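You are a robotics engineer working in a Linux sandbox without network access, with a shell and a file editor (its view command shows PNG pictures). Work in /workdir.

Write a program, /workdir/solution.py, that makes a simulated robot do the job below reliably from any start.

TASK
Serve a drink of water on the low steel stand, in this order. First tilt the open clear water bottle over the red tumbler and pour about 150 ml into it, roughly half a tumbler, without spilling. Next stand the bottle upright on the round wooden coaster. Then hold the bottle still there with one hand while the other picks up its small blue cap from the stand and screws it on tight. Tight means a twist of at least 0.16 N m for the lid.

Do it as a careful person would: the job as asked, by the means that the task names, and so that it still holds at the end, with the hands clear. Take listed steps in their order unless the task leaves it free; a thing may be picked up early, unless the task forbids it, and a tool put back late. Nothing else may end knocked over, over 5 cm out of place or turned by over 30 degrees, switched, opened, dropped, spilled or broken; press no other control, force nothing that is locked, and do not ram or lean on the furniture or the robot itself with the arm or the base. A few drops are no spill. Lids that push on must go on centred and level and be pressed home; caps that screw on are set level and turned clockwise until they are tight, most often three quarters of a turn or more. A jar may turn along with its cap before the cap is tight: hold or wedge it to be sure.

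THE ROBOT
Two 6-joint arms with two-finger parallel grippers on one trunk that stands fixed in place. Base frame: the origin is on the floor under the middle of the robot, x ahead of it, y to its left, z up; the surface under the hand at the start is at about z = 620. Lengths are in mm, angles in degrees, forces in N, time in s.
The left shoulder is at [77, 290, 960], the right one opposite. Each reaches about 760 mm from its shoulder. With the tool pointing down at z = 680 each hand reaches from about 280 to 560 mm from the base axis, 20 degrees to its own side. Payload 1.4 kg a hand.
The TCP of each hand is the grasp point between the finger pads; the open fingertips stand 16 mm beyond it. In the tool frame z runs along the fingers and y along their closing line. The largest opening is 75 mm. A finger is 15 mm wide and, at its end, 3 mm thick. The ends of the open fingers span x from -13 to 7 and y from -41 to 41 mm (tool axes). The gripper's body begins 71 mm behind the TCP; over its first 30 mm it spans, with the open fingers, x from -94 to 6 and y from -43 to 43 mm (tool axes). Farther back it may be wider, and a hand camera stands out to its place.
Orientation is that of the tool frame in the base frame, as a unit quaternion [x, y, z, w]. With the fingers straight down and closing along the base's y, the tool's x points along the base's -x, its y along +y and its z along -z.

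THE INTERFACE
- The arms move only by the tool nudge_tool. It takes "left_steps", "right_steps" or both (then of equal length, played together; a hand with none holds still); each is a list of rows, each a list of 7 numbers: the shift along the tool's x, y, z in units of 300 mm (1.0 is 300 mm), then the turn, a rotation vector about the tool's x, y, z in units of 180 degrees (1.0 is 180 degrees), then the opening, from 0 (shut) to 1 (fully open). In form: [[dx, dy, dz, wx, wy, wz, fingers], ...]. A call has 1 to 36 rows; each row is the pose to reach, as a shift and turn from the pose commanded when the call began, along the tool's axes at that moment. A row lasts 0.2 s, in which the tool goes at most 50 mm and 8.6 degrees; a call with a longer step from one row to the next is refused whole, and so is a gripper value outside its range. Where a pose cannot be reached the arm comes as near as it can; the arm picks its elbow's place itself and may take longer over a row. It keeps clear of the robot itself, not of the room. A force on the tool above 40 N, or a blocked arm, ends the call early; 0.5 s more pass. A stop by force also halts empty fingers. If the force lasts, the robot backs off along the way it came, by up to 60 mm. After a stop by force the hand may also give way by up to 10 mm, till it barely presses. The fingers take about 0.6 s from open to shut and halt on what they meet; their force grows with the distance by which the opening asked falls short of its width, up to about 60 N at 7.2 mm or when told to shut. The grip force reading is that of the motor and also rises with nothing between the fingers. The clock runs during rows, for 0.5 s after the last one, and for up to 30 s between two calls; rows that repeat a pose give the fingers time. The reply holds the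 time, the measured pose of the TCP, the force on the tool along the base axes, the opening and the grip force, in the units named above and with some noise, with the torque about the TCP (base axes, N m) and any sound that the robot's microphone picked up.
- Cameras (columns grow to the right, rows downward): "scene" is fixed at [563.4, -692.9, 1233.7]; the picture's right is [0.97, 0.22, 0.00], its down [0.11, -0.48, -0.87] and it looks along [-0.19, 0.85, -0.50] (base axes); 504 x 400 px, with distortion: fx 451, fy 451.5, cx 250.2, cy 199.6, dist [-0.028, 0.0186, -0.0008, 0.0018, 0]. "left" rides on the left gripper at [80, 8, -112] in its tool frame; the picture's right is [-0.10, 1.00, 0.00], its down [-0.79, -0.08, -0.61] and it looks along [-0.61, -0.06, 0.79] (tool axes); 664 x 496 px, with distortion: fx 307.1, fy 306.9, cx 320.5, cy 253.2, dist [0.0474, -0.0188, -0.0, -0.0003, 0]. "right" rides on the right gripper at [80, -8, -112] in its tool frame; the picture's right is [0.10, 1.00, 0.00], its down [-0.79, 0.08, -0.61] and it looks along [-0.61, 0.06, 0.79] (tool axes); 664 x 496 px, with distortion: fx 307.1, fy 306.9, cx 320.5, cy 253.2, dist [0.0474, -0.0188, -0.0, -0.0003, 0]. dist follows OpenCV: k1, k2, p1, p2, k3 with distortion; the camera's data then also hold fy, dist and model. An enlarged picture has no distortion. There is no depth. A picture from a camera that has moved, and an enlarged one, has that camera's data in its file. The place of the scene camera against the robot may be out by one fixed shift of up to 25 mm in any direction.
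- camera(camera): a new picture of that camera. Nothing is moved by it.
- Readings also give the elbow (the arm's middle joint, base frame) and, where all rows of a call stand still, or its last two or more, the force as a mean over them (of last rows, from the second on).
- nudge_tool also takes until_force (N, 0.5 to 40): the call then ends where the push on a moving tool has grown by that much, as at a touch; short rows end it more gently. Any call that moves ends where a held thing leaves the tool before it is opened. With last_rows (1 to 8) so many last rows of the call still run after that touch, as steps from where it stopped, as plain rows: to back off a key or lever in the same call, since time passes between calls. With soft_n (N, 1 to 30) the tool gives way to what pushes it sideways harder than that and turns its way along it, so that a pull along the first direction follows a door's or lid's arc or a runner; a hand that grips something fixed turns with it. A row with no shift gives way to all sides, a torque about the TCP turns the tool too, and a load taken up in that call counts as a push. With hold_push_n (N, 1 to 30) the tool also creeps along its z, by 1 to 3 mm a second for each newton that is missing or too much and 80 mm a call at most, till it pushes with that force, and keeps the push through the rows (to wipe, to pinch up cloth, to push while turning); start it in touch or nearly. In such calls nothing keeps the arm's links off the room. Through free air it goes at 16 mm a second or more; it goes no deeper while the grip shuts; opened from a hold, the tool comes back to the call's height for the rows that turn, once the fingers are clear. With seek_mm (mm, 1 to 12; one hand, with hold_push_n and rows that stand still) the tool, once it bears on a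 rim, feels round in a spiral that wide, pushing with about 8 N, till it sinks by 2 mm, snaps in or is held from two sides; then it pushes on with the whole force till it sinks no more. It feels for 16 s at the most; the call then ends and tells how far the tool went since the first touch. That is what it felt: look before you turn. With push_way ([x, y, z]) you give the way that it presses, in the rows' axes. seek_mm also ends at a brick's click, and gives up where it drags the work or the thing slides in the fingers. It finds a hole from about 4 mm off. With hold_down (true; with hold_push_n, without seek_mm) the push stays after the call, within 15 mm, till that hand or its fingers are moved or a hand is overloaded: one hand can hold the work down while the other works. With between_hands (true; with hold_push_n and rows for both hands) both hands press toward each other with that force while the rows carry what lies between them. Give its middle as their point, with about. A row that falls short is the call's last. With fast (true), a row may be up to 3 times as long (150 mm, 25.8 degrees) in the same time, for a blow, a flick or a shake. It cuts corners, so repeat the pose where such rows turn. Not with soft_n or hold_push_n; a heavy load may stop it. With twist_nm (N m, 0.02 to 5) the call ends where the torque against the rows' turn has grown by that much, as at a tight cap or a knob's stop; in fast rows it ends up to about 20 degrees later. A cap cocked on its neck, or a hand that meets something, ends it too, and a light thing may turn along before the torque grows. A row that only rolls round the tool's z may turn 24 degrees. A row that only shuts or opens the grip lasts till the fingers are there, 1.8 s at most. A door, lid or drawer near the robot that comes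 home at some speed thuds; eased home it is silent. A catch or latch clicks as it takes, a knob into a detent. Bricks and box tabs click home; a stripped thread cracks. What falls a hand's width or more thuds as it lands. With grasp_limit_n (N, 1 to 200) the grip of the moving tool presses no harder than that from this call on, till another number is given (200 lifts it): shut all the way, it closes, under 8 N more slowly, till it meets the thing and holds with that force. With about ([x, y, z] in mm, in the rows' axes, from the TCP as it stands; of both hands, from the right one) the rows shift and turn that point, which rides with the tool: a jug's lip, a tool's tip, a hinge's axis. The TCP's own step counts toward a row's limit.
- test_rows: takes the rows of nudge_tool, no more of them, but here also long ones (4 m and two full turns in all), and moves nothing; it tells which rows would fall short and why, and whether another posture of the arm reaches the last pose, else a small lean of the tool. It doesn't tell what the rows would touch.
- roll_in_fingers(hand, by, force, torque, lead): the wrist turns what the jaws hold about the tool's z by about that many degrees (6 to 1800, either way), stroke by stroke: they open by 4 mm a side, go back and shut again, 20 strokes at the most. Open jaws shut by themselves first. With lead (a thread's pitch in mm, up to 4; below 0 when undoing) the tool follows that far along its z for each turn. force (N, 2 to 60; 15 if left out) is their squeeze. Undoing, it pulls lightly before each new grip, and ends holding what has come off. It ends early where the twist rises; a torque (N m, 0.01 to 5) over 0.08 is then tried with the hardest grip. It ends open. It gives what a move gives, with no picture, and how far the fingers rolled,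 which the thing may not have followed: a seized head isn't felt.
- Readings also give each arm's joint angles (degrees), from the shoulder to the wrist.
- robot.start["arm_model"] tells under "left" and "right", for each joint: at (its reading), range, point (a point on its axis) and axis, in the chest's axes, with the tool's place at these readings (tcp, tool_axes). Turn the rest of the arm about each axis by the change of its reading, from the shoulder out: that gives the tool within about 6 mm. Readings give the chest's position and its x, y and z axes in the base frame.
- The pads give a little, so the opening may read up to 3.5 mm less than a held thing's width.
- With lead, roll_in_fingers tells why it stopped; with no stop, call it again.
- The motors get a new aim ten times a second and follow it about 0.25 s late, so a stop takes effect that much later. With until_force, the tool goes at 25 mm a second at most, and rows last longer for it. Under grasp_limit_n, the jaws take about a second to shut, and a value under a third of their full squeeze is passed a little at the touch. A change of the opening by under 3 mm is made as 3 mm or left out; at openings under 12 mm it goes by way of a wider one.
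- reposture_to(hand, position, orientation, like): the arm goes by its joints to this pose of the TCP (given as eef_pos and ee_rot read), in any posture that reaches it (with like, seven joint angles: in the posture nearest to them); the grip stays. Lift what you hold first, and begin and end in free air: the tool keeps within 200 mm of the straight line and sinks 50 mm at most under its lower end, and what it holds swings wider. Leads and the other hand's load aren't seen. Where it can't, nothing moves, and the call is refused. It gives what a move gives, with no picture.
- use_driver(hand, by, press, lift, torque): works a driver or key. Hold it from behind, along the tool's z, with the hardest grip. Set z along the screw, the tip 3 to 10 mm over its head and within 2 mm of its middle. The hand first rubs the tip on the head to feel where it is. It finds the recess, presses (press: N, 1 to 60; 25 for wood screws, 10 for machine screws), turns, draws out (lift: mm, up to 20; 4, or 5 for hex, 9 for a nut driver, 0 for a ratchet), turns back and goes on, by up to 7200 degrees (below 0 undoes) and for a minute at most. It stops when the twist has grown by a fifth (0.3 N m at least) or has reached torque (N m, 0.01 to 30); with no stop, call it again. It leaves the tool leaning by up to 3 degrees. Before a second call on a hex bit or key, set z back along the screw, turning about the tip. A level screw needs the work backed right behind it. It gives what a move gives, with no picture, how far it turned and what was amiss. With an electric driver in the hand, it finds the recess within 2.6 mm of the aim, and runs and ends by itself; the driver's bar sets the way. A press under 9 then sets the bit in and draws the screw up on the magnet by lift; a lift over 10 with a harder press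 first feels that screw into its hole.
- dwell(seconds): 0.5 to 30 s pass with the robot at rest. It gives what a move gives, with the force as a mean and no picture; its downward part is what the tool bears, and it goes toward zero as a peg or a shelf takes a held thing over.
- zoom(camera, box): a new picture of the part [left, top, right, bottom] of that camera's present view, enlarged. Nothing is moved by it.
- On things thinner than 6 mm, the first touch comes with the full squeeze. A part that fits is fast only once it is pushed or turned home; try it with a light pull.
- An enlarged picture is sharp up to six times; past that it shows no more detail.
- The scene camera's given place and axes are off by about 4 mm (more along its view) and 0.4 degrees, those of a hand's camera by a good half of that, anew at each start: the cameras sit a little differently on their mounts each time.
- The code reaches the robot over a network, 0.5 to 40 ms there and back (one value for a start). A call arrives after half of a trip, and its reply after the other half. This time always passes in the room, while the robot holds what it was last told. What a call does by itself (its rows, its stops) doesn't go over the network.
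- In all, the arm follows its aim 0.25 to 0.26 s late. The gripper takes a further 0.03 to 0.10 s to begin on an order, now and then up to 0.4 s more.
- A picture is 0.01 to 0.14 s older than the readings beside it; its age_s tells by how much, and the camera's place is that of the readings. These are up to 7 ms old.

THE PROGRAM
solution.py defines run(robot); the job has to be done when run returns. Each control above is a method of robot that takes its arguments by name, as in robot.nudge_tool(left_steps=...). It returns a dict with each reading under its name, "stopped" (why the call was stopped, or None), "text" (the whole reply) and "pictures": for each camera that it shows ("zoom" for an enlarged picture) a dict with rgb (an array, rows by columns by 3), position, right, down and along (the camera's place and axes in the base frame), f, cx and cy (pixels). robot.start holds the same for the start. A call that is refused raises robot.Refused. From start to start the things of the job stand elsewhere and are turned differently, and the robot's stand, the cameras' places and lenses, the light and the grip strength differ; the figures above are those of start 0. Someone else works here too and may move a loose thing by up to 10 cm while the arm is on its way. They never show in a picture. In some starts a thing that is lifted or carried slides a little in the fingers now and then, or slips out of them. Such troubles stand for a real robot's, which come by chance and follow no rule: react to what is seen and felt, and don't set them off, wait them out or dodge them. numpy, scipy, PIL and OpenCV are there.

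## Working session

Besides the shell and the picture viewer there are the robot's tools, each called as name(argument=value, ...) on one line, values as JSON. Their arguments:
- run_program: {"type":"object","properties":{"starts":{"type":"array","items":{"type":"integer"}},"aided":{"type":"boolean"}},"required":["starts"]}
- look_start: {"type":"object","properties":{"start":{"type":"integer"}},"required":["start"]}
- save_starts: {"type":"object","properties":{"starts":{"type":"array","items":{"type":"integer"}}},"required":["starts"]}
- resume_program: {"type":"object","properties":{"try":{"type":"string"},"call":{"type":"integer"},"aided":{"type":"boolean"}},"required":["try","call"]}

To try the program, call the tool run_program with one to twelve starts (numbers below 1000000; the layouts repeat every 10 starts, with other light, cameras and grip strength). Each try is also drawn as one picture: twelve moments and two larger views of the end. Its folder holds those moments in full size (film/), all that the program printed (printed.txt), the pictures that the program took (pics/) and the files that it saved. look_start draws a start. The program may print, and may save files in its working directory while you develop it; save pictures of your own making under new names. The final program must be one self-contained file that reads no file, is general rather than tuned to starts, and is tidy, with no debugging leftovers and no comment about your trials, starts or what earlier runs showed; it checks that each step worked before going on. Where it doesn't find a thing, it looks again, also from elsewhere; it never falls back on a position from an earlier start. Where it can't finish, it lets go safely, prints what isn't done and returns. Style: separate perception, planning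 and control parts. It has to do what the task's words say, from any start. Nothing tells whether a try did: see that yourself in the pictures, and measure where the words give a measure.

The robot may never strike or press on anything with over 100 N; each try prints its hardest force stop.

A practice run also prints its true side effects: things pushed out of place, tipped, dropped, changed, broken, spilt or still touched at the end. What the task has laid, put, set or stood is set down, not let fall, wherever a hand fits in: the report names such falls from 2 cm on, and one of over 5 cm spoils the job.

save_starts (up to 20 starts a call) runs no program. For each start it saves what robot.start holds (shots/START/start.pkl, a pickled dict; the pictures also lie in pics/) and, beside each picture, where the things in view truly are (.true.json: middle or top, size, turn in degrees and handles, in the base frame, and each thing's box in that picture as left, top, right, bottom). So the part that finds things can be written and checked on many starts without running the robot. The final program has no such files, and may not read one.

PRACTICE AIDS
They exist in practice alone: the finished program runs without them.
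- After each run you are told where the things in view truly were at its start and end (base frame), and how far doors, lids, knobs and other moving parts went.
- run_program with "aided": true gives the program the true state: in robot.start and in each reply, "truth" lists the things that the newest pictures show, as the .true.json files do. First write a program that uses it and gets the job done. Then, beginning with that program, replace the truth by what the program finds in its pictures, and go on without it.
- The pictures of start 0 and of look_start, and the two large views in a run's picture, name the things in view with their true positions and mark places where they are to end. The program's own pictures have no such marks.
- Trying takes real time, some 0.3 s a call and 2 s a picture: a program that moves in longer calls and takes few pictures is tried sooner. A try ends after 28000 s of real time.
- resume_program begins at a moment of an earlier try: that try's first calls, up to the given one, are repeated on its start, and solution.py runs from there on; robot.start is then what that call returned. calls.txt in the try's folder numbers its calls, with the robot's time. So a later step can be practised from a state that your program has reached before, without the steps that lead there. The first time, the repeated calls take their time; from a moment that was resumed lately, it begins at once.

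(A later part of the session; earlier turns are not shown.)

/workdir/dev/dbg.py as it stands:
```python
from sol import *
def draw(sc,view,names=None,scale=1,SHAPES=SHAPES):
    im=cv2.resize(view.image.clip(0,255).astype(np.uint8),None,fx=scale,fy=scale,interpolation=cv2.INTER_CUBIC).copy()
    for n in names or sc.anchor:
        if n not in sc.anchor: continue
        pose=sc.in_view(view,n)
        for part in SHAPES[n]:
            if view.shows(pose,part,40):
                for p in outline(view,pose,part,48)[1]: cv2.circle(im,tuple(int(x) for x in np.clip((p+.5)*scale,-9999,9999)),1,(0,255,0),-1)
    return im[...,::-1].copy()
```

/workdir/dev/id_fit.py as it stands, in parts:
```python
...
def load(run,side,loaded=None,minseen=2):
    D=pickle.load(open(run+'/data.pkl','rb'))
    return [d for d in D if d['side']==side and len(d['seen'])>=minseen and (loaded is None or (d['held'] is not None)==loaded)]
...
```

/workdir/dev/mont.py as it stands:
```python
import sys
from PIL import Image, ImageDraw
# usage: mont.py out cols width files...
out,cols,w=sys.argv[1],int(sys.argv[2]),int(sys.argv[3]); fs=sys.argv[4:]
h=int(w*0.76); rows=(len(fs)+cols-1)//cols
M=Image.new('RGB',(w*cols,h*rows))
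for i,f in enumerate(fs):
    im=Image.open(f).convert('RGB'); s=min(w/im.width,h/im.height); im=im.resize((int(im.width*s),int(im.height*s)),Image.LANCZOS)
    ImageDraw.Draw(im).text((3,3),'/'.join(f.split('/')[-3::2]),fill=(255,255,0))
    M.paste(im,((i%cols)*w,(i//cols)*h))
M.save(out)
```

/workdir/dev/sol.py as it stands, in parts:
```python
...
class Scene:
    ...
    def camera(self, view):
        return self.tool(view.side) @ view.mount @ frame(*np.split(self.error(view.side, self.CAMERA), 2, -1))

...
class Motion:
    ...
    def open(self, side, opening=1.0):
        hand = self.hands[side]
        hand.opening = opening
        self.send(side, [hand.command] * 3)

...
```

```bash
cd /workdir; ls; ls dev; cat dev/build.py; cat dev/rp.py; ls runs | tail -25; ls runs/042_start140 runs/042_start140/pics | head -60
```

```text
dev
final_v1.py
pics
runs
shots
solution.py
src
src_v1
src_v2
src_v3
src_v4
start0
__pycache__
ak.py
build.py
cal1.py
cal2.pkl
cal2.py
cal3.py
capx.py
chk.py
chk2.py
ctl.py
dbg.py
ed.py
exp.py
g2.py
g3.py
gg.py
gv.py
gv2.py
hook.py
hook2.py
hook3.py
hook4.py
id2.py
id_fit.py
ident.py
kin.py
lib.py
lk.py
mont.py
nk.py
pourexp.py
pourexp_body.py
rp.py
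rp2.py
rp3.py
sc_an.py
sc_an2.py
search0.py
selfcol.py
sheet.py
sol.py
state.pkl
state2.pkl
summ.py
t1.py
t_find.py
t_neck.py
t_neck2.py
t_plan.py
top.py
util.py
v_neck.py
vis.py
import glob,sys,re
s=''.join(open(f).read() for f in sorted(glob.glob('/workdir/src/[a-z]_*.py'))).rstrip()+'\n'
open('/workdir/dev/sol.py','w').write(s)
if len(sys.argv)>1:
    if sys.argv[1]!='clean': s+='\n'+open('/workdir/dev/'+sys.argv[1]+'.py').read()
    else: s=re.sub(r'(?m)^ +note\(.*\n','',s).replace('def note(*_):\n    pass\n\n\n',''); assert not re.search(r'\bnote\(',s)
    compile(s,'solution.py','exec'); open('/workdir/solution.py','w').write(s)
from nk import *
class Hd:
    def __init__(s,side,j): s.arm=Arm(side); s.joints=j; s.pose=s.arm.forward(j); s.width=75
def scene_of(d):
    sc=Scene({k:Hd(k,j) for k,j in d['joints'].items()})
    sc.mean,sc.cov,sc.anchor,sc.holder,sc.last_joints=d['mean'].copy(),d['cov'].copy(),dict(d['anchor']),dict(d['holder']),dict(d['last']); return sc
class Rob:
    """replays the wide picture; zooms come from the saved ones when they match, else from the wide one"""
    def __init__(s,d): s.p=[dict(p,rgb=cv2.imdecode(p['rgb'],1)) for p in d['pics']]; s.used=[]
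    def camera(s,camera): s.used.append(s.p[0]); return dict(pictures={camera:s.p[0]})
    def zoom(s,camera,box):
        w=s.p[0]; c=np.array([(box[0]+box[2])/2-w['cx'],(box[1]+box[3])/2-w['cy']])/w['f']; f=w['f']*664/(box[2]-box[0])
        best=None
        for p in s.p[1:]:
            c2=np.array([332-p['cx'],248-p['cy']])/p['f']
            e=length(c-c2)*p['f']/200+abs(np.log(f/p['f']))*2
            if e<0.8 and (best is None or e<best[0]): best=(e,p)
        if best: p=best[1]
        else:
            K=np.array([[w['f'],0,w['cx']-.5],[0,w.get('fy',w['f']),w['cy']-.5],[0,0,1]]); cx,cy=332-c[0]*f,248-c[1]*f
            mx,my=cv2.initUndistortRectifyMap(K,np.array(w['dist']),None,np.array([[f,0,cx-.5],[0,f,cy-.5],[0,0,1]]),(664,496),cv2.CV_32FC1)
            p={k:w[k] for k in('position','right','down','along')}; p.update(rgb=cv2.remap(w['rgb'],mx,my,cv2.INTER_CUBIC),f=f,cx=cx,cy=cy)
        s.used.append(p); return dict(pictures=dict(zoom=p))
_H={'bottle':106.5,'tumbler':57.5,'coaster':2.2,'cap':6.3}
def replay(f):
    d=pickle.load(open(f,'rb')); sc=scene_of(d); rob=Rob(d); ey=Eyes(rob,sc); seen=ey.look(d['side'],*d['a'],**d['k'])
    err={n:transform(sc.pose(n),[(0,0,_H[n])])[0]-d['truth'][n]['centre'] for n in seen if n in d['truth']}
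    return d,sc,rob,seen,err
if __name__=='__main__':
    ims=[]
    for f in sys.argv[1:]:
        d,sc,rob,seen,err=replay(f); print(f,err,{n:np.sqrt(np.diag(sc.cov)[sc.slot[n]]) for n in seen})
        for p in rob.used: ims.append(label(draw(sc,View(p,d['side'],sc.hands[d['side']].pose),seen),f.split('/')[-1][:-4]))
    sheet(ims,'/tmp/m1.png',min(3,len(ims)),600)
038_start34
038_start35
038_start36
039_start0
039_start1
039_start2
039_start3
039_start4
039_start5
040_start1
040_start3
040_start5
041_start7
041_start8
041_start9
042_start1039
042_start140
042_start251
042_start362
042_start473
042_start584
042_start695
042_start706
042_start817
042_start928
runs/042_start140:
calls.txt
film
film.png
pics
printed.txt
solution.py

runs/042_start140/pics:
000_left.json
000_left.png
000_right.json
000_right.png
000_scene.json
000_scene.png
002_right.json
002_right.png
003_zoom.json
003_zoom.png
006_left.json
006_left.png
009_left.json
009_left.png
010_zoom.json
010_zoom.png
011_zoom.json
011_zoom.png
014_left.json
014_left.png
015_zoom.json
015_zoom.png
016_zoom.json
016_zoom.png
018_left.json
018_left.png
019_zoom.json
019_zoom.png
020_zoom.json
020_zoom.png
024_left.json
024_left.png
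025_zoom.json
025_zoom.png
026_zoom.json
026_zoom.png
029_left.json
029_left.png
030_zoom.json
030_zoom.png
031_zoom.json
031_zoom.png
034_left.json
034_left.png
039_left.json
039_left.png
047_right.json
047_right.png
051_left.json
051_left.png
052_zoom.json
```

```bash
cd /workdir; cat dev/hook.py; cat dev/hook4.py; cat dev/nk.py | head -50; cat runs/042_start140/printed.txt; sed -n 30,130p runs/042_start140/calls.txt | cut -c1-160
```

```text
# ---- development hook ----
import traceback
np.set_printoptions(precision=1,suppress=True,linewidth=200)
_LOG=open('log.txt','w'); _J={}
def _f(x):
    if isinstance(x,(float,np.floating)): return '%.2f'%x
    if isinstance(x,list): return '['+' '.join(map(_f,x))+']'
    return str(x)
def note(*a): print('%5.0f'%_J.get('t',0),*map(_f,a),file=_LOG,flush=True)
_NM={'water bottle':'bottle','tumbler':'tumbler','coaster':'coaster','lid':'cap'}
def _truth(r):
    for t in r.get('truth',[]):
        n=_NM.get(t['name'])
        if n:
            ref=_J.setdefault('ref',{}).setdefault(n,t['centre'])
            if n not in _J['job'].scene.holder and length(np.subtract(ref,t['centre']))>1.5: note('MOVED',n,np.subtract(t['centre'],ref),'tilt',t['tilt']); _J['ref'][n]=t['centre']
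            if n in _J['job'].scene.holder: _J['ref'][n]=t['centre']
            _J['truth'][n]=t
class _Spy:
    def __init__(s,r): s._r=r; s.start=r.start; s.Refused=r.Refused; _J['n']=0; _J['truth']={}
    def __getattr__(s,k):
        f=getattr(s._r,k)
        def g(**kw):
            r=f(**kw); _J['n']+=1; _J['t']=r.get('time_s',_J.get('t',0)); _truth(r)
            if r.get('stopped'): note('STOP',k,r['stopped'],'|',r['text'][:300].replace('\n',' '))
            elif k!='camera' and k!='zoom' and ('sound' in r['text'] or 'short' in r['text']): note('TEXT',[l for l in r['text'].split('\n') if 'sound' in l or 'short' in l])
            return r
        return g
def _wrap(cls,name,after):
    f=getattr(cls,name)
    def g(self,*a,**k):
        r=f(self,*a,**k); after(self,r,*a,**k); return r
    setattr(cls,name,g)
_H={'bottle':106.5,'tumbler':57.5,'coaster':2.2,'cap':6.3}
def _state(sc,names):
    out=[]
    for n in THINGS:
        if n in names and n in sc.anchor:
            c=transform(sc.pose(n),[(0,0,_H[n])])[0]; t=_J['truth'].get(n)
            out.append(n[:3]+(str(np.rint(c-t['centre']).astype(int)) if t else str(np.rint(c).astype(int)))+('%s/%.0f'%(t['tilt'] if t else '',lean(sc.pose(n))) if n in sc.holder else ''))
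    return ' '.join(out)
import pickle
def _snap(sc): return dict(mean=sc.mean.copy(),cov=sc.cov.copy(),anchor=dict(sc.anchor),holder=dict(sc.holder),joints={k:h.joints for k,h in sc.hands.items()},last=dict(sc.last_joints))
_lk=Eyes.look
def _look(self,side,*a,**k):
    sc=self.scene; snap=_snap(sc); _J['pics']=[]; r=_lk(self,side,*a,**k); bad=any(n not in r for n in k.get('closely',()) if n not in sc.holder)
    for n in r:
        t=_J['truth'].get(n)
        if t: bad|=length(transform(sc.pose(n),[(0,0,_H[n])])[0]-t['centre'])>9 or abs(lean(sc.pose(n))-t['tilt'])>3
    note('  look#%d'%_J['n'],side[0],_state(sc,r),'miss:'+','.join(n[:3] for n in k.get('names',THINGS) if n not in r),sc.error(side,sc.OFFSETS)[3:],sc.error(side,sc.PLAY)[3:5],'BAD' if bad else '')
    _dump('look',side=side,a=a,k=k,pics=[dict(p,rgb=cv2.imencode('.png',p['rgb'])[1]) for p in _J['pics']],truth=dict(_J['truth']),**snap)
    return r
Eyes.look=_look
_wrap(Eyes,'look_at_neck',lambda s,r,*a,**k: note('   at neck#%d'%_J['n'],_state(s.scene,['bottle','cap'])) if r else note('  NECK MISSED'))
_G='top rim rack arm coa tum bot cap trunk jt'.split()
_wrap(Planner,'choose',lambda s,b,slack,d,what: note('plan',what,[int(x) for x in b],','.join('%s%.0f'%(g,x) for g,x in zip(_G,slack[b]) if x<20)))
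_wrap(Motion,'shut',lambda s,w,side,f: note('shut',side,s.hands[side].width))
import pickle
def _dump(tag,**d):
    pickle.dump(d,open('%s_%03d.pkl'%(tag,_J['n']),'wb'))
def _lite(v): return dict(side=v.side,rgb=v.rgb,focal=v.focal,centre=v.centre,distortion=v.distortion,mount=v.mount)
_vi=View.__init__
def _vinit(s,p,side,t): _vi(s,p,side,t); s.rgb=p['rgb']; _J['view']=s; _J.setdefault('pics',[]).append(p)
View.__init__=_vinit
_fn=Eyes.fit_neck
def _fit_neck(s,view,seated):
    d=dict(view=_lite(view),seated=seated,truth=dict(_J['truth']),**_snap(s.scene))
    r=_fn(s,view,seated); _dump('neck',ok=r,**d); return r
Eyes.fit_neck=_fit_neck
_wrap(Gauge,'unroll',lambda s,r,v: _dump('wall',view=_lite(_J['view']),pose=s.eyes.scene.in_view(_J['view'],'tumbler'),tilt=lean(s.eyes.scene.pose('bottle')),t=_J['t'],truth=dict(_J['truth'])))
def _after_pour(s,r):
    g=s.gauge
    if g.box and not _J.get('final'):
        _J['final']=1; e=g.edges(s.eyes.picture('right',g.box)); k=(g.AMOUNTS>100)&(g.AMOUNTS<200); note('FINAL',g.amount,g.AMOUNTS[k][e[k].argmax()],e[k].max())
_wrap(Job,'pour',_after_pour)
def run(robot):
    try: _J['job']=Job(_Spy(robot)); _J['job'].run(); note('END')
    except Exception as e: note(traceback.format_exc()); print('FAILED',repr(e))
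# ---- development hook ----
import traceback
np.set_printoptions(precision=1,suppress=True,linewidth=200)
_LOG=open('log.txt','w'); _J={}
def _f(x):
    if isinstance(x,(float,np.floating)): return '%.2f'%x
    if isinstance(x,list): return '['+' '.join(map(_f,x))+']'
    return str(x)
def note(*a): print('%5.0f'%_J.get('t',0),*map(_f,a),file=_LOG,flush=True)
_NM={'water bottle':'bottle','tumbler':'tumbler','coaster':'coaster','lid':'cap'}
def _truth(r):
    for t in r.get('truth',[]):
        n=_NM.get(t['name'])
        if n:
            ref=_J.setdefault('ref',{}).setdefault(n,t['centre'])
            if n not in _J['job'].scene.holder and length(np.subtract(ref,t['centre']))>1.5: note('MOVED',n,np.subtract(t['centre'],ref),'tilt',t['tilt']); _J['ref'][n]=t['centre']
            if n in _J['job'].scene.holder: _J['ref'][n]=t['centre']
            _J['truth'][n]=t
class _Spy:
    def __init__(s,r): s._r=r; s.start=r.start; s.Refused=r.Refused; _J['n']=0; _J['truth']={}
    def __getattr__(s,k):
        f=getattr(s._r,k)
        def g(**kw):
            r=f(**kw); _J['n']+=1; _J['t']=r.get('time_s',_J.get('t',0)); _truth(r)
            if r.get('stopped'): note('STOP',k,r['stopped'],'|',r['text'][:300].replace('\n',' '))
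            elif k!='camera' and k!='zoom' and ('sound' in r['text'] or 'short' in r['text']): note('TEXT',[l for l in r['text'].split('\n') if 'sound' in l or 'short' in l])
            return r
        return g
def _wrap(cls,name,after):
    f=getattr(cls,name)
    def g(self,*a,**k):
        r=f(self,*a,**k); after(self,r,*a,**k); return r
    setattr(cls,name,g)
_H={'bottle':106.5,'tumbler':57.5,'coaster':2.2,'cap':6.3}
def _state(sc,names):
    out=[]
    for n in THINGS:
        if n in names and n in sc.anchor:
            c=transform(sc.pose(n),[(0,0,_H[n])])[0]; t=_J['truth'].get(n)
            out.append(n[:3]+(str(np.rint(c-t['centre']).astype(int)) if t else str(np.rint(c).astype(int)))+('%s/%.0f'%(t['tilt'] if t else '',lean(sc.pose(n))) if n in sc.holder else ''))
    return ' '.join(out)
import pickle
def _snap(sc): return dict(mean=sc.mean.copy(),cov=sc.cov.copy(),anchor=dict(sc.anchor),holder=dict(sc.holder),joints={k:h.joints for k,h in sc.hands.items()},last=dict(sc.last_joints))
_lk=Eyes.look
def _look(self,side,*a,**k):
    sc=self.scene; snap=_snap(sc); _J['pics']=[]; r=_lk(self,side,*a,**k); bad=any(n not in r for n in k.get('closely',()) if n not in sc.holder)
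    for n in r:
        t=_J['truth'].get(n)
        if t: bad|=length(transform(sc.pose(n),[(0,0,_H[n])])[0]-t['centre'])>9 or abs(lean(sc.pose(n))-t['tilt'])>3
    note('  look#%d'%_J['n'],side[0],_state(sc,r),'miss:'+','.join(n[:3] for n in k.get('names',THINGS) if n not in r),sc.error(side,sc.OFFSETS)[3:],sc.error(side,sc.PLAY)[3:5],'BAD' if bad else '')
    _dump('look',side=side,a=a,k=k,pics=[dict(p,rgb=cv2.imencode('.png',p['rgb'])[1]) for p in _J['pics']],truth=dict(_J['truth']),**snap)
    return r
Eyes.look=_look
_wrap(Eyes,'look_at_neck',lambda s,r,*a,**k: note('   at neck#%d'%_J['n'],_state(s.scene,['bottle','cap'])) if r else note('  NECK MISSED'))
_G='top rim rack arm coa tum bot cap trunk jt'.split()
_wrap(Planner,'choose',lambda s,b,slack,d,what: note('plan',what,[int(x) for x in b],','.join('%s%.0f'%(g,x) for g,x in zip(_G,slack[b]) if x<20)))
_wrap(Motion,'shut',lambda s,w,side,f: note('shut',side,s.hands[side].width))
import pickle
def _dump(tag,**d):
    pickle.dump(d,open('%s_%03d.pkl'%(tag,_J['n']),'wb'))
def _lite(v): return dict(side=v.side,rgb=v.rgb,focal=v.focal,centre=v.centre,distortion=v.distortion,mount=v.mount)
_vi=View.__init__
def _vinit(s,p,side,t): _vi(s,p,side,t); s.rgb=p['rgb']; _J['view']=s; _J.setdefault('pics',[]).append(p)
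View.__init__=_vinit
_fn=Eyes.fit_neck
def _fit_neck(s,view,seated):
    d=dict(view=_lite(view),seated=seated,truth=dict(_J['truth']),**_snap(s.scene))
    r=_fn(s,view,seated); _dump('neck',ok=r,**d); return r
Eyes.fit_neck=_fit_neck
_wrap(Gauge,'unroll',lambda s,r,v: _dump('wall',view=_lite(_J['view']),pose=s.eyes.scene.in_view(_J['view'],'tumbler'),tilt=lean(s.eyes.scene.pose('bottle')),t=_J['t'],truth=dict(_J['truth'])))
def _after_pour(s,r):
    g=s.gauge
    if g.box and not _J.get('final'):
        _J['final']=1; e=g.edges(s.eyes.picture('right',g.box)); k=(g.AMOUNTS>100)&(g.AMOUNTS<200); note('FINAL',g.amount,g.AMOUNTS[k][e[k].argmax()],e[k].max())
_wrap(Job,'pour',_after_pour)

import os,re
_S=int(re.findall(r'start(\d+)',os.getcwd())[-1])%10
if _S==9:
    _cd=Job.cap_depth; _tc=Job.turn_cap
    def _turn(s,*a):
        r=_tc(s,*a); _J['tight']=_J.get('tight',0)+r; _J['now']=r; return r
    Job.turn_cap=_turn
    Job.cap_depth=lambda s,seated: 0.0 if _J.pop('now',0) and _J['tight']==1 else _cd(s,seated)
if _S==8:
    def _fail(s): raise Trouble('practice')
    Planner.stance=_fail
if _S==7:
    def _fail(s,*a): raise Trouble('practice')
    Job.seat_cap=_fail
def run(robot):
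    try: _J['job']=Job(_Spy(robot)); _J['job'].run(); note('END')
    except Exception as e: note(traceback.format_exc()); print('FAILED',repr(e))
import sys,pickle,glob; sys.path.insert(0,'/workdir/dev')
from sol import *
from dbg import draw
np.set_printoptions(precision=1,suppress=True,linewidth=200)
def mkview(d):
    v=View(dict(rgb=d['rgb'],f=d['focal'][0],fy=d['focal'][1],cx=d['centre'][0]+.5,cy=d['centre'][1]+.5,dist=d['distortion'],right=[1,0,0],down=[0,1,0],along=[0,0,1],position=[0,0,0]),d['side'],np.eye(4)); v.mount=d['mount']; return v
class H:
    def __init__(s,p): s.pose=p; s.joints=np.zeros(6)
def load(f):
    d=pickle.load(open(f,'rb')); sc=Scene({k:H(p) for k,p in d['poses'].items()})
    sc.mean,sc.cov,sc.anchor,sc.holder=d['mean'],d['cov'],d['anchor'],d['holder']
    return d,sc,mkview(d['view'])
def sheet(ims,out,cols=5,w=332):
    h=int(w*ims[0].shape[0]/ims[0].shape[1]); rows=-(-len(ims)//cols); M=np.zeros((h*rows,w*cols,3),np.uint8)
    for i,im in enumerate(ims): M[i//cols*h:(i//cols+1)*h,i%cols*w:(i%cols+1)*w]=cv2.resize(im,(w,h),interpolation=cv2.INTER_AREA)
    cv2.imwrite(out,M)
def label(im,t,y=30): cv2.putText(im,t,(5,y),0,0.9,(0,255,255),2); return im
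if __name__=='__main__':
    ims=[]
    for f in sys.argv[1:]:
        d,sc,v=load(f); ok=Eyes(None,sc).fit_neck(v)
        ims.append(label(draw(sc,v,['cap','bottle']),f[9:].replace('neck_','')[:-4]+' %d'%ok))
    sheet(ims,'/tmp/m1.png',4,415)
Trying again: the left arm was stopped: stopped in row 4 (left hand): the held thing left the tool; the commanded pose is now the measured one.
Trying again: the left arm was stopped: stopped in row 4 (left hand): the held thing left the tool; the commanded pose is now the measured one.
The tumbler holds about 145 ml.
Done: the water is poured, and the bottle stands on the coaster with its cap tight.
30 23.1 s nudge_tool
31 23.1 s camera
32 23.9 s nudge_tool
33 24.6 s nudge_tool
34 25.7 s nudge_tool
35 25.7 s camera
36 27.3 s nudge_tool
37 28.0 s reposture_to
38 28.7 s nudge_tool
39 30.2 s nudge_tool
40 32.6 s nudge_tool
41 33.3 s nudge_tool
42 33.3 s camera
43 34.5 s nudge_tool
44 38.0 s nudge_tool
45 38.0 s camera
46 38.2 s zoom
47 38.3 s zoom
48 40.1 s nudge_tool
49 40.8 s nudge_tool
50 40.8 s camera
51 41.0 s zoom
52 41.0 s zoom
53 42.4 s nudge_tool
54 42.4 s camera
55 42.6 s zoom
56 42.6 s zoom
57 44.1 s nudge_tool
58 44.9 s nudge_tool
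59 44.9 s camera
60 45.0 s zoom
61 45.1 s zoom
62 46.5 s nudge_tool
63 46.5 s camera
64 46.7 s zoom
65 46.7 s zoom
66 48.0 s nudge_tool
67 50.3 s nudge_tool
68 50.3 s camera
69 51.1 s nudge_tool
70 51.8 s nudge_tool
71 53.4 s nudge_tool
72 53.4 s camera
73 56.4 s nudge_tool
74 56.4 s camera
75 56.5 s zoom
76 58.0 s nudge_tool
77 58.0 s camera
78 58.1 s camera
79 58.1 s zoom
80 59.7 s nudge_tool
81 59.7 s camera
82 59.8 s camera
83 59.8 s zoom
84 61.4 s nudge_tool
85 61.4 s camera
86 61.5 s camera
87 61.5 s zoom
88 63.4 s nudge_tool
89 64.1 s reposture_to
90 64.8 s nudge_tool
91 66.5 s nudge_tool
92 68.9 s nudge_tool
93 71.4 s nudge_tool
94 71.4 s camera
95 71.7 s zoom
96 75.5 s nudge_tool
97 75.5 s camera
98 76.8 s nudge_tool
99 78.9 s nudge_tool
100 78.9 s camera
101 79.0 s zoom
102 79.1 s zoom
103 80.8 s nudge_tool
104 81.6 s nudge_tool
105 81.6 s camera
106 81.6 s zoom
107 81.7 s zoom
108 83.0 s nudge_tool
109 83.0 s camera
110 83.1 s zoom
111 83.1 s zoom
112 84.5 s nudge_tool
113 84.5 s camera
114 84.6 s zoom
115 84.6 s zoom
116 86.0 s nudge_tool
117 86.7 s nudge_tool
118 86.7 s camera
119 86.8 s zoom
120 86.8 s zoom
121 88.0 s nudge_tool
122 88.8 s nudge_tool
123 89.5 s nudge_tool
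124 91.4 s nudge_tool
125 91.4 s camera
126 92.2 s nudge_tool
127 92.9 s nudge_tool
128 94.0 s nudge_tool
129 94.0 s camera
130 95.8 s nudge_tool
```

```bash
cd /workdir; P=runs/042_start140/pics; ls $P | grep left.png | tr '\n' ' '; python3 dev/mont.py /tmp/m1.png 3 600 $P/034_left.png $P/039_left.png $P/075_left.png $P/080_left.png $P/086_left.png $P/090_left.png 2>&1 | tail -2
```

```text
000_left.png 006_left.png 009_left.png 014_left.png 018_left.png 024_left.png 029_left.png 034_left.png 039_left.png 051_left.png 056_left.png 060_left.png 066_left.png 070_left.png 076_left.png 080_left.png 086_left.png 090_left.png 095_left.png 109_left.png 113_left.png 118_left.png 123_left.png 127_left.png 132_left.png 140_left.png 145_left.png 147_left.png 153_left.png 159_left.png 166_left.png 172_left.png 181_left.png 185_left.png 190_left.png 194_left.png 199_left.png 203_left.png 207_left.png 212_left.png 216_left.png 220_left.png 225_left.png 229_left.png 233_left.png 237_left.png 242_left.png 253_left.png 259_left.png 271_left.png 275_left.png     fp = builtins.open(filename, "rb")
FileNotFoundError: [Errno 2] No such file or directory: 'runs/042_start140/pics/075_left.png'
```

```bash
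cd /workdir; P=runs/042_start140/pics; python3 dev/mont.py /tmp/m1.png 3 520 $P/034_left.png $P/039_left.png $P/070_left.png $P/076_left.png $P/080_left.png $P/086_left.png $P/090_left.png $P/095_left.png $P/145_left.png; cat $P/080_left.json
```

```text
{"position": [382.9, 202.7, 724.7], "right": [0.9094, 0.3656, 0.1984], "down": [-0.3102, 0.2783, 0.9091], "along": [0.2772, -0.8882, 0.3665], "f": 307.1, "cx": 320.5, "cy": 253.2, "fy": 306.9, "dist": [0.0474, -0.0188, -0.0, -0.0003, 0], "model": "radial", "age_s": 0.123}
```

View /tmp/m1.png

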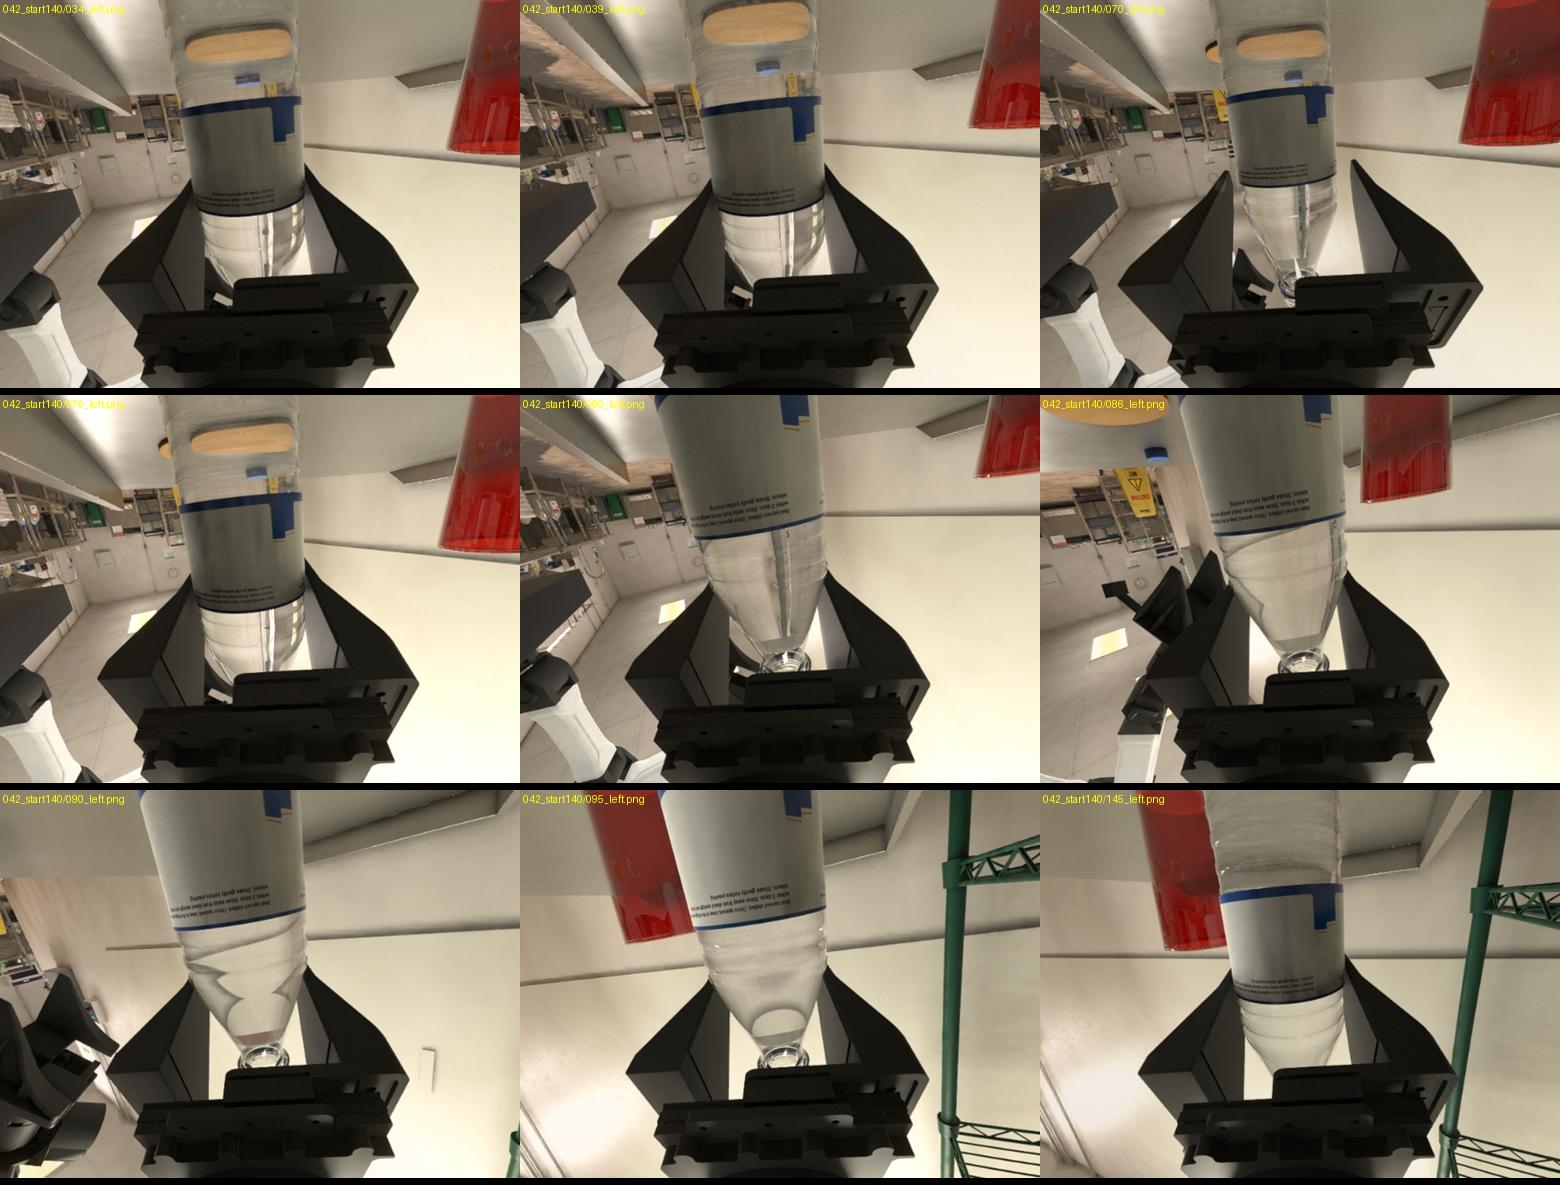

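```bash
cd /workdir; python3 dev/build.py hook; cp -r src src_v5
```

```text
(no output)
```

run_program(starts=[140], aided=true)

```text
start 140: the program ran to its end; ended at 288 s after 292 calls; force stops 0; side effects: none; picture: runs/043_start140/film.png
truly, at the start (base frame, mm): water bottle middle [407.0, 92.0, 726.0], turned -17.0 degrees; tumbler middle [622.0, 100.0, 678.0], turned -149.0 degrees; coaster middle [440.0, -56.0, 622.0], turned -19.0 degrees; lid middle [500.0, -220.0, 626.0], turned 0.0 degrees
truly, at the end (base frame, mm): water bottle middle [441.0, -50.0, 731.0], turned -44.0 degrees; tumbler middle [622.0, 100.0, 678.0], turned -149.0 degrees; coaster middle [440.0, -53.0, 622.0], turned -19.0 degrees; lid middle [441.0, -50.0, 835.0], turned 154.0 degrees
The tumbler holds about 149 ml.
Done: the water is poured, and the bottle stands on the coaster with its cap tight.
```

```bash
cd /workdir; ls runs | tail -3; cut -c1-170 runs/043_start140/log.txt | head -70; diff -r src src_v5 && echo same
```

```text
042_start817
042_start928
043_start140
    3   look#3 r coa[ 1 -2  0] tum[4 1 0] bot[-1 -6  0] cap[ 2 -2  0] miss: [-0.8 -0.  -0. ] [-0. -0.] 
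    7   look#5 l coa[ 3 -1  0] tum[ 7 -1  0] bot[ 2 -2  0] cap[ 2 -2  0] miss: [ 0.7 -1.   0.5] [ 0. -0.] 
    8 plan grasp the bottle [11 0] rim15
   12   look#10 l coa[1 0 0] tum[ 3 -2 -1] bot[ 0 -1  1] miss:cap [ 1.1 -1.1  0.5] [-0.1  0.1] 
   15   look#15 l coa[ 0 -1  0] tum[ 2 -2 -1] bot[ 1 -2  1] miss:cap [ 1.2 -1.1  0.4] [-0.  0.] 
   18   look#21 l tum[ 3 -2 -1] bot[ 1 -2  1] miss:coa,cap [ 1.2 -1.2  0.4] [-0. -0.] 
   20   look#25 l tum[ 1 -2 -1] bot[ 1 -2  1] miss:coa,cap [ 1.1 -1.1  0.4] [0. 0.] 
   21   look#29 l bot[ 0 -4  1] miss:coa,tum,cap [ 1.3 -1.2  0.2] [0.1 0.1] 
   25 shut left 59.60
   25   look#32 l bot[ 1 -6  0]0/1 miss: [ 1.3 -1.2  0.2] [0.1 0.1] 
   27   look#36 l bot[ 2 -4  2]0/0 miss: [ 1.3 -1.2  0.3] [0.1 0.1] 
   29   look#38 l bot[ 3 -4  2]0/0 miss: [ 1.3 -1.2  0.2] [0. 0.] 
   29 plan pour [446] tum17
   29 plan watch the tumbler [114] 
   32   look#41 r tum[ 2 -2 -1] bot[ 1 -4  0]0/0 miss:coa,cap [-1.2  0.4  0.8] [-0.1 -0. ] 
   34   look#43 l tum[ 1 -2 -1] bot[ 2 -3  0]0/0 miss: [ 1.3 -1.2  0.3] [ 0.3 -0. ] 
   34   look#45 r tum[ 2 -2 -1] miss:bot [-1.2  0.4  0.7] [-0.  0.] 
   36   look#47 l tum[ 2 -5 -1] bot[ 4 -2  2]1/1 miss: [ 1.4 -1.2  0.3] [0.1 0.1] 
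   36   look#51 r tum[ 2 -3  0] bot[ 1 -1  0]1/1 miss: [-1.1  0.3  0.8] [ 0. -0.] 
   37   look#53 l tum[ 3 -5  0] bot[ 2  0 -1]0/0 miss: [ 1.1 -1.2  0.3] [0.2 0.1] 
   37   look#57 r tum[ 1 -3  0] bot[ 2 -1 -1]0/0 miss: [-1.1  0.3  0.8] [ 0.1 -0.1] 
   40   look#59 l tum[ 1 -2  0] bot[ 0 -5  0]22/22 miss: [ 1.  -1.1  0.4] [ 0.3 -0. ] 
   40   look#63 r tum[ 1 -2  0] bot[ 1 -3  0]22/22 miss: [-1.1  0.2  0.7] [ 0.1 -0.1] 
   44   look#65 l bot[ 1 -4  1]43/43 miss:tum [ 0.9 -1.2  0.3] [ 0.1 -0. ] 
   44   look#69 r tum[ 0 -3  0] bot[ 1 -3  0]43/43 miss: [-1.1  0.2  0.7] [ 0.1 -0.1] 
   45   look#71 l tum[ 0 -1  0] bot[ 0 -3  0]51/51 miss: [ 0.9 -1.3  0.2] [ 0.1 -0.1] 
   45   look#75 r tum[ 0 -2  0] bot[ 0 -3  0]51/52 miss: [-1.1  0.2  0.7] [ 0.1 -0.1] 
   55   look#79 l bot[-1 -3  0]65/65 miss: [ 0.9 -1.3  0.2] [ 0.1 -0. ] 
   55 pour 66.05 65.42 1.00 5.91
   58   look#83 l bot[-1 -4  1]70/69 miss: [ 0.9 -1.3  0.2] [ 0. -0.] 
   58 pour 69.64 69.35 2.00 10.06
   62   look#87 l bot[-1 -3  2]73/72 miss: [ 0.9 -1.3  0.2] [ 0. -0.] 
   62 pour 72.08 72.15 9.00 13.01
   65   look#91 l bot[-1 -4  1]74/74 miss: [ 0.9 -1.3  0.2] [ 0. -0.] 
   65 pour 73.91 73.68 21.00 12.58
   67   look#95 l bot[-1 -3  1]75/75 miss: [ 0.9 -1.3  0.2] [ 0. -0.] 
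   67 pour 75.37 74.97 29.00 12.48
   70   look#99 l bot[-1 -4  1]77/77 miss: [ 0.9 -1.3  0.2] [ 0. -0.] 
   70 pour 76.56 76.65 39.00 15.94
   72   look#103 l bot[-1 -3  2]78/77 miss: [ 0.9 -1.3  0.2] [ 0. -0.] 
   72 pour 77.56 77.43 56.00 13.87
   75   look#107 l bot[-1 -4  2]79/78 miss: [ 0.9 -1.3  0.2] [ 0. -0.] 
   75 pour 78.41 78.03 73.00 12.05
   78   look#111 l bot[-1 -3  1]80/79 miss: [ 0.9 -1.3  0.2] [ 0. -0.] 
   78 pour 79.15 79.43 87.00 19.01
   80   look#115 l bot[-1 -4  2]80/80 miss: [ 0.9 -1.3  0.2] [ 0. -0.] 
   80 pour 79.81 80.01 99.00 16.44
   82   look#119 l bot[-1 -3  2]81/80 miss: [ 0.9 -1.3  0.2] [ 0. -0.] 
   82 pour 80.43 80.43 104.00 13.54
   85   look#123 l bot[-1 -4  1]82/81 miss: [ 0.9 -1.3  0.2] [ 0. -0.] 
   85 pour 81.02 81.03 121.00 14.13
   88   look#127 l bot[-1 -3  1]82/82 miss: [ 0.9 -1.3  0.2] [ 0. -0.] 
   88 pour 81.59 81.74 129.00 16.05
   90   look#131 l bot[-1 -4  2]82/82 miss: [ 0.9 -1.3  0.2] [ 0. -0.] 
   90 pour 82.05 81.69 135.00 8.21
   93   look#135 l bot[-2 -3  1]83/82 miss: [ 1.  -1.3  0.2] [ 0. -0.] 
   93 pour 82.59 82.26 149.00 11.24
  102 FINAL 149.00 154.00 2.91
  102 plan set the bottle down [8 0] 
  102 plan watch the coaster [121] 
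  105   look#142 r coa[-2 -1  0] tum[ 0 -3  0] bot[-1 -1 -1]2/1 cap[-3 -1  0] miss: [-1.2  0.1  0.5] [-0.2 -0.1] 
  112   look#145 l bot[-3 -5  1]1/0 miss:coa [ 0.9 -1.3  0.2] [ 0. -0.] 
  112   look#147 r coa[-1 -1  0] miss:bot [-1.1  0.1  0.6] [-0.2 -0.2] 
  116   look#151 l bot[-1 -3  2]1/0 miss:coa [ 0.9 -1.3  0.2] [ 0. -0.] 
  116   look#155 r coa[-2 -1  0] bot[-2 -2  1]1/0 miss: [-1.2  0.1  0.6] [-0.2 -0.1] 
  122   look#162 l bot[-3 -3  0] miss: [ 0.9 -1.3  0.2] [0.1 0.1] 
  122   look#165 r coa[-3 -3  0] bot[-3 -4  0] miss: [-1.1  0.   0.6] [-0.1 -0.1] 
  122 stood [1.3 1.7 5. ]
  122   look#166 l bot[-3 -3  0] miss: [ 0.9 -1.3  0.2] [0.  0.1] 
  126 shut left 58.90
same
```

```bash
cd /workdir; cat > solution.py <<'E'
import pickle
def run(robot):
    r=robot.camera(camera="left"); r2=robot.camera(camera="right")
    print(robot.start["left_grip_width"], [ (t["centre"],t["tilt"]) for t in r["truth"] if "bottle" in t["name"]])
    pickle.dump((dict(robot.start),r,r2),open("state.pkl","wb"))
E
ls runs/*/look_*.pkl | cut -d/ -f2 | uniq -c | tr '\n' ' '; df -h /workdir | tail -1
```

```text
     31 035_start12      39 035_start14      31 035_start16      31 035_start19      32 035_start3      23 035_start5      34 035_start8      55 037_start21      60 037_start22      53 037_start23      59 037_start24      55 037_start25      59 037_start26      55 037_start27      53 037_start28      88 037_start29      56 037_start30      40 038_start31      40 038_start32      39 038_start33      40 038_start34      40 038_start35      45 038_start36      54 039_start0      60 039_start1      43 039_start2      51 039_start3      51 039_start4      54 039_start5      48 040_start1      50 040_start3      52 040_start5      60 041_start7      48 041_start8      47 041_start9      51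 043_start140 /dev/vda        252G  9.3G   72G  12% /
```

resume_program(try="042_start140", call=71, aided=true)

```text
start 140: the program ran to its end; ended at 53 s after 2 calls; force stops 0; side effects: water bottle is still touched; picture: runs/044_start140/film.png
truly, at the start (base frame, mm): water bottle middle [407.0, 92.0, 726.0], turned -17.0 degrees; tumbler middle [622.0, 100.0, 678.0], turned -149.0 degrees; coaster middle [440.0, -56.0, 622.0], turned -19.0 degrees; lid middle [500.0, -220.0, 626.0], turned 0.0 degrees
truly, at the end (base frame, mm): water bottle middle [421.0, 93.0, 727.0], turned -20.0 degrees; tumbler middle [622.0, 100.0, 678.0], turned -149.0 degrees; coaster middle [440.0, -56.0, 622.0], turned -19.0 degrees; lid middle [500.0, -220.0, 626.0], turned 0.0 degrees
54.5 [([421.0, 93.0, 727.0], 0)]
```

```bash
cd /workdir; python3 - <<'E'
import pickle,json,numpy as np
s,r,r2=pickle.load(open('runs/044_start140/state.pkl','rb'))
print({k:v for k,v in s.items() if k.startswith('left')})
print([t for t in r['truth'] if 'bottle' in t['name']])
for n in (70,76,80,86,90,95,145):
    j=json.load(open('runs/042_start140/pics/%03d_left.json'%n)); print(n,j['position'],j['along'])
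E
ls runs/044_start140/pics; python3 dev/mont.py /tmp/m1.png 3 520 $(ls runs/044_start140/pics/*left.png | tail -1) $(ls runs/044_start140/pics/*right.png | tail -1) runs/042_start140/pics/080_left.png runs/042_start140/pics/08[3-8]_*right.png runs/042_start140/pics/09[0-7]_*right.png
```

```text
{'left_eef_pos': [423.2, 78.6, 770.3], 'left_ee_rot': [0.463, 0.647, -0.297, 0.528], 'left_ft_force': [0.1, 0.3, 0.2], 'left_torque': [-0.03, 0.08, 0.0], 'left_grip_width': 54.5, 'left_gripper_force': 57.8, 'left_joint angles': [16.7, 48.1, 0.0, 140.2, -75.8, 44.1, -22.8], 'left_elbow': [267.0, 237.9, 1135.9], "left joints allow a turn about the tool's z of": [50.0, -140.0]}
[{'name': 'water bottle', 'centre': [421.0, 93.0, 727.0], 'size': [64.0, 64.0, 213.0], 'yaw': -20.0, 'tilt': 0, 'foot_top_z': [620.0, 833.0]}]
70 [361.2, 235.3, 700.6] [0.3196, -0.8973, 0.3044]
76 [369.2, 210.3, 692.6] [0.3183, -0.8955, 0.3113]
80 [382.9, 202.7, 724.7] [0.2772, -0.8882, 0.3665]
86 [402.0, 227.8, 727.9] [0.5184, -0.7775, 0.356]
90 [426.0, 244.1, 731.5] [0.7191, -0.6055, 0.3408]
95 [456.7, 252.6, 736.2] [0.8699, -0.3764, 0.3187]
145 [447.7, 262.9, 713.6] [0.8523, -0.3922, 0.3462]
081_left.json
081_left.png
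082_right.json
082_right.png
```

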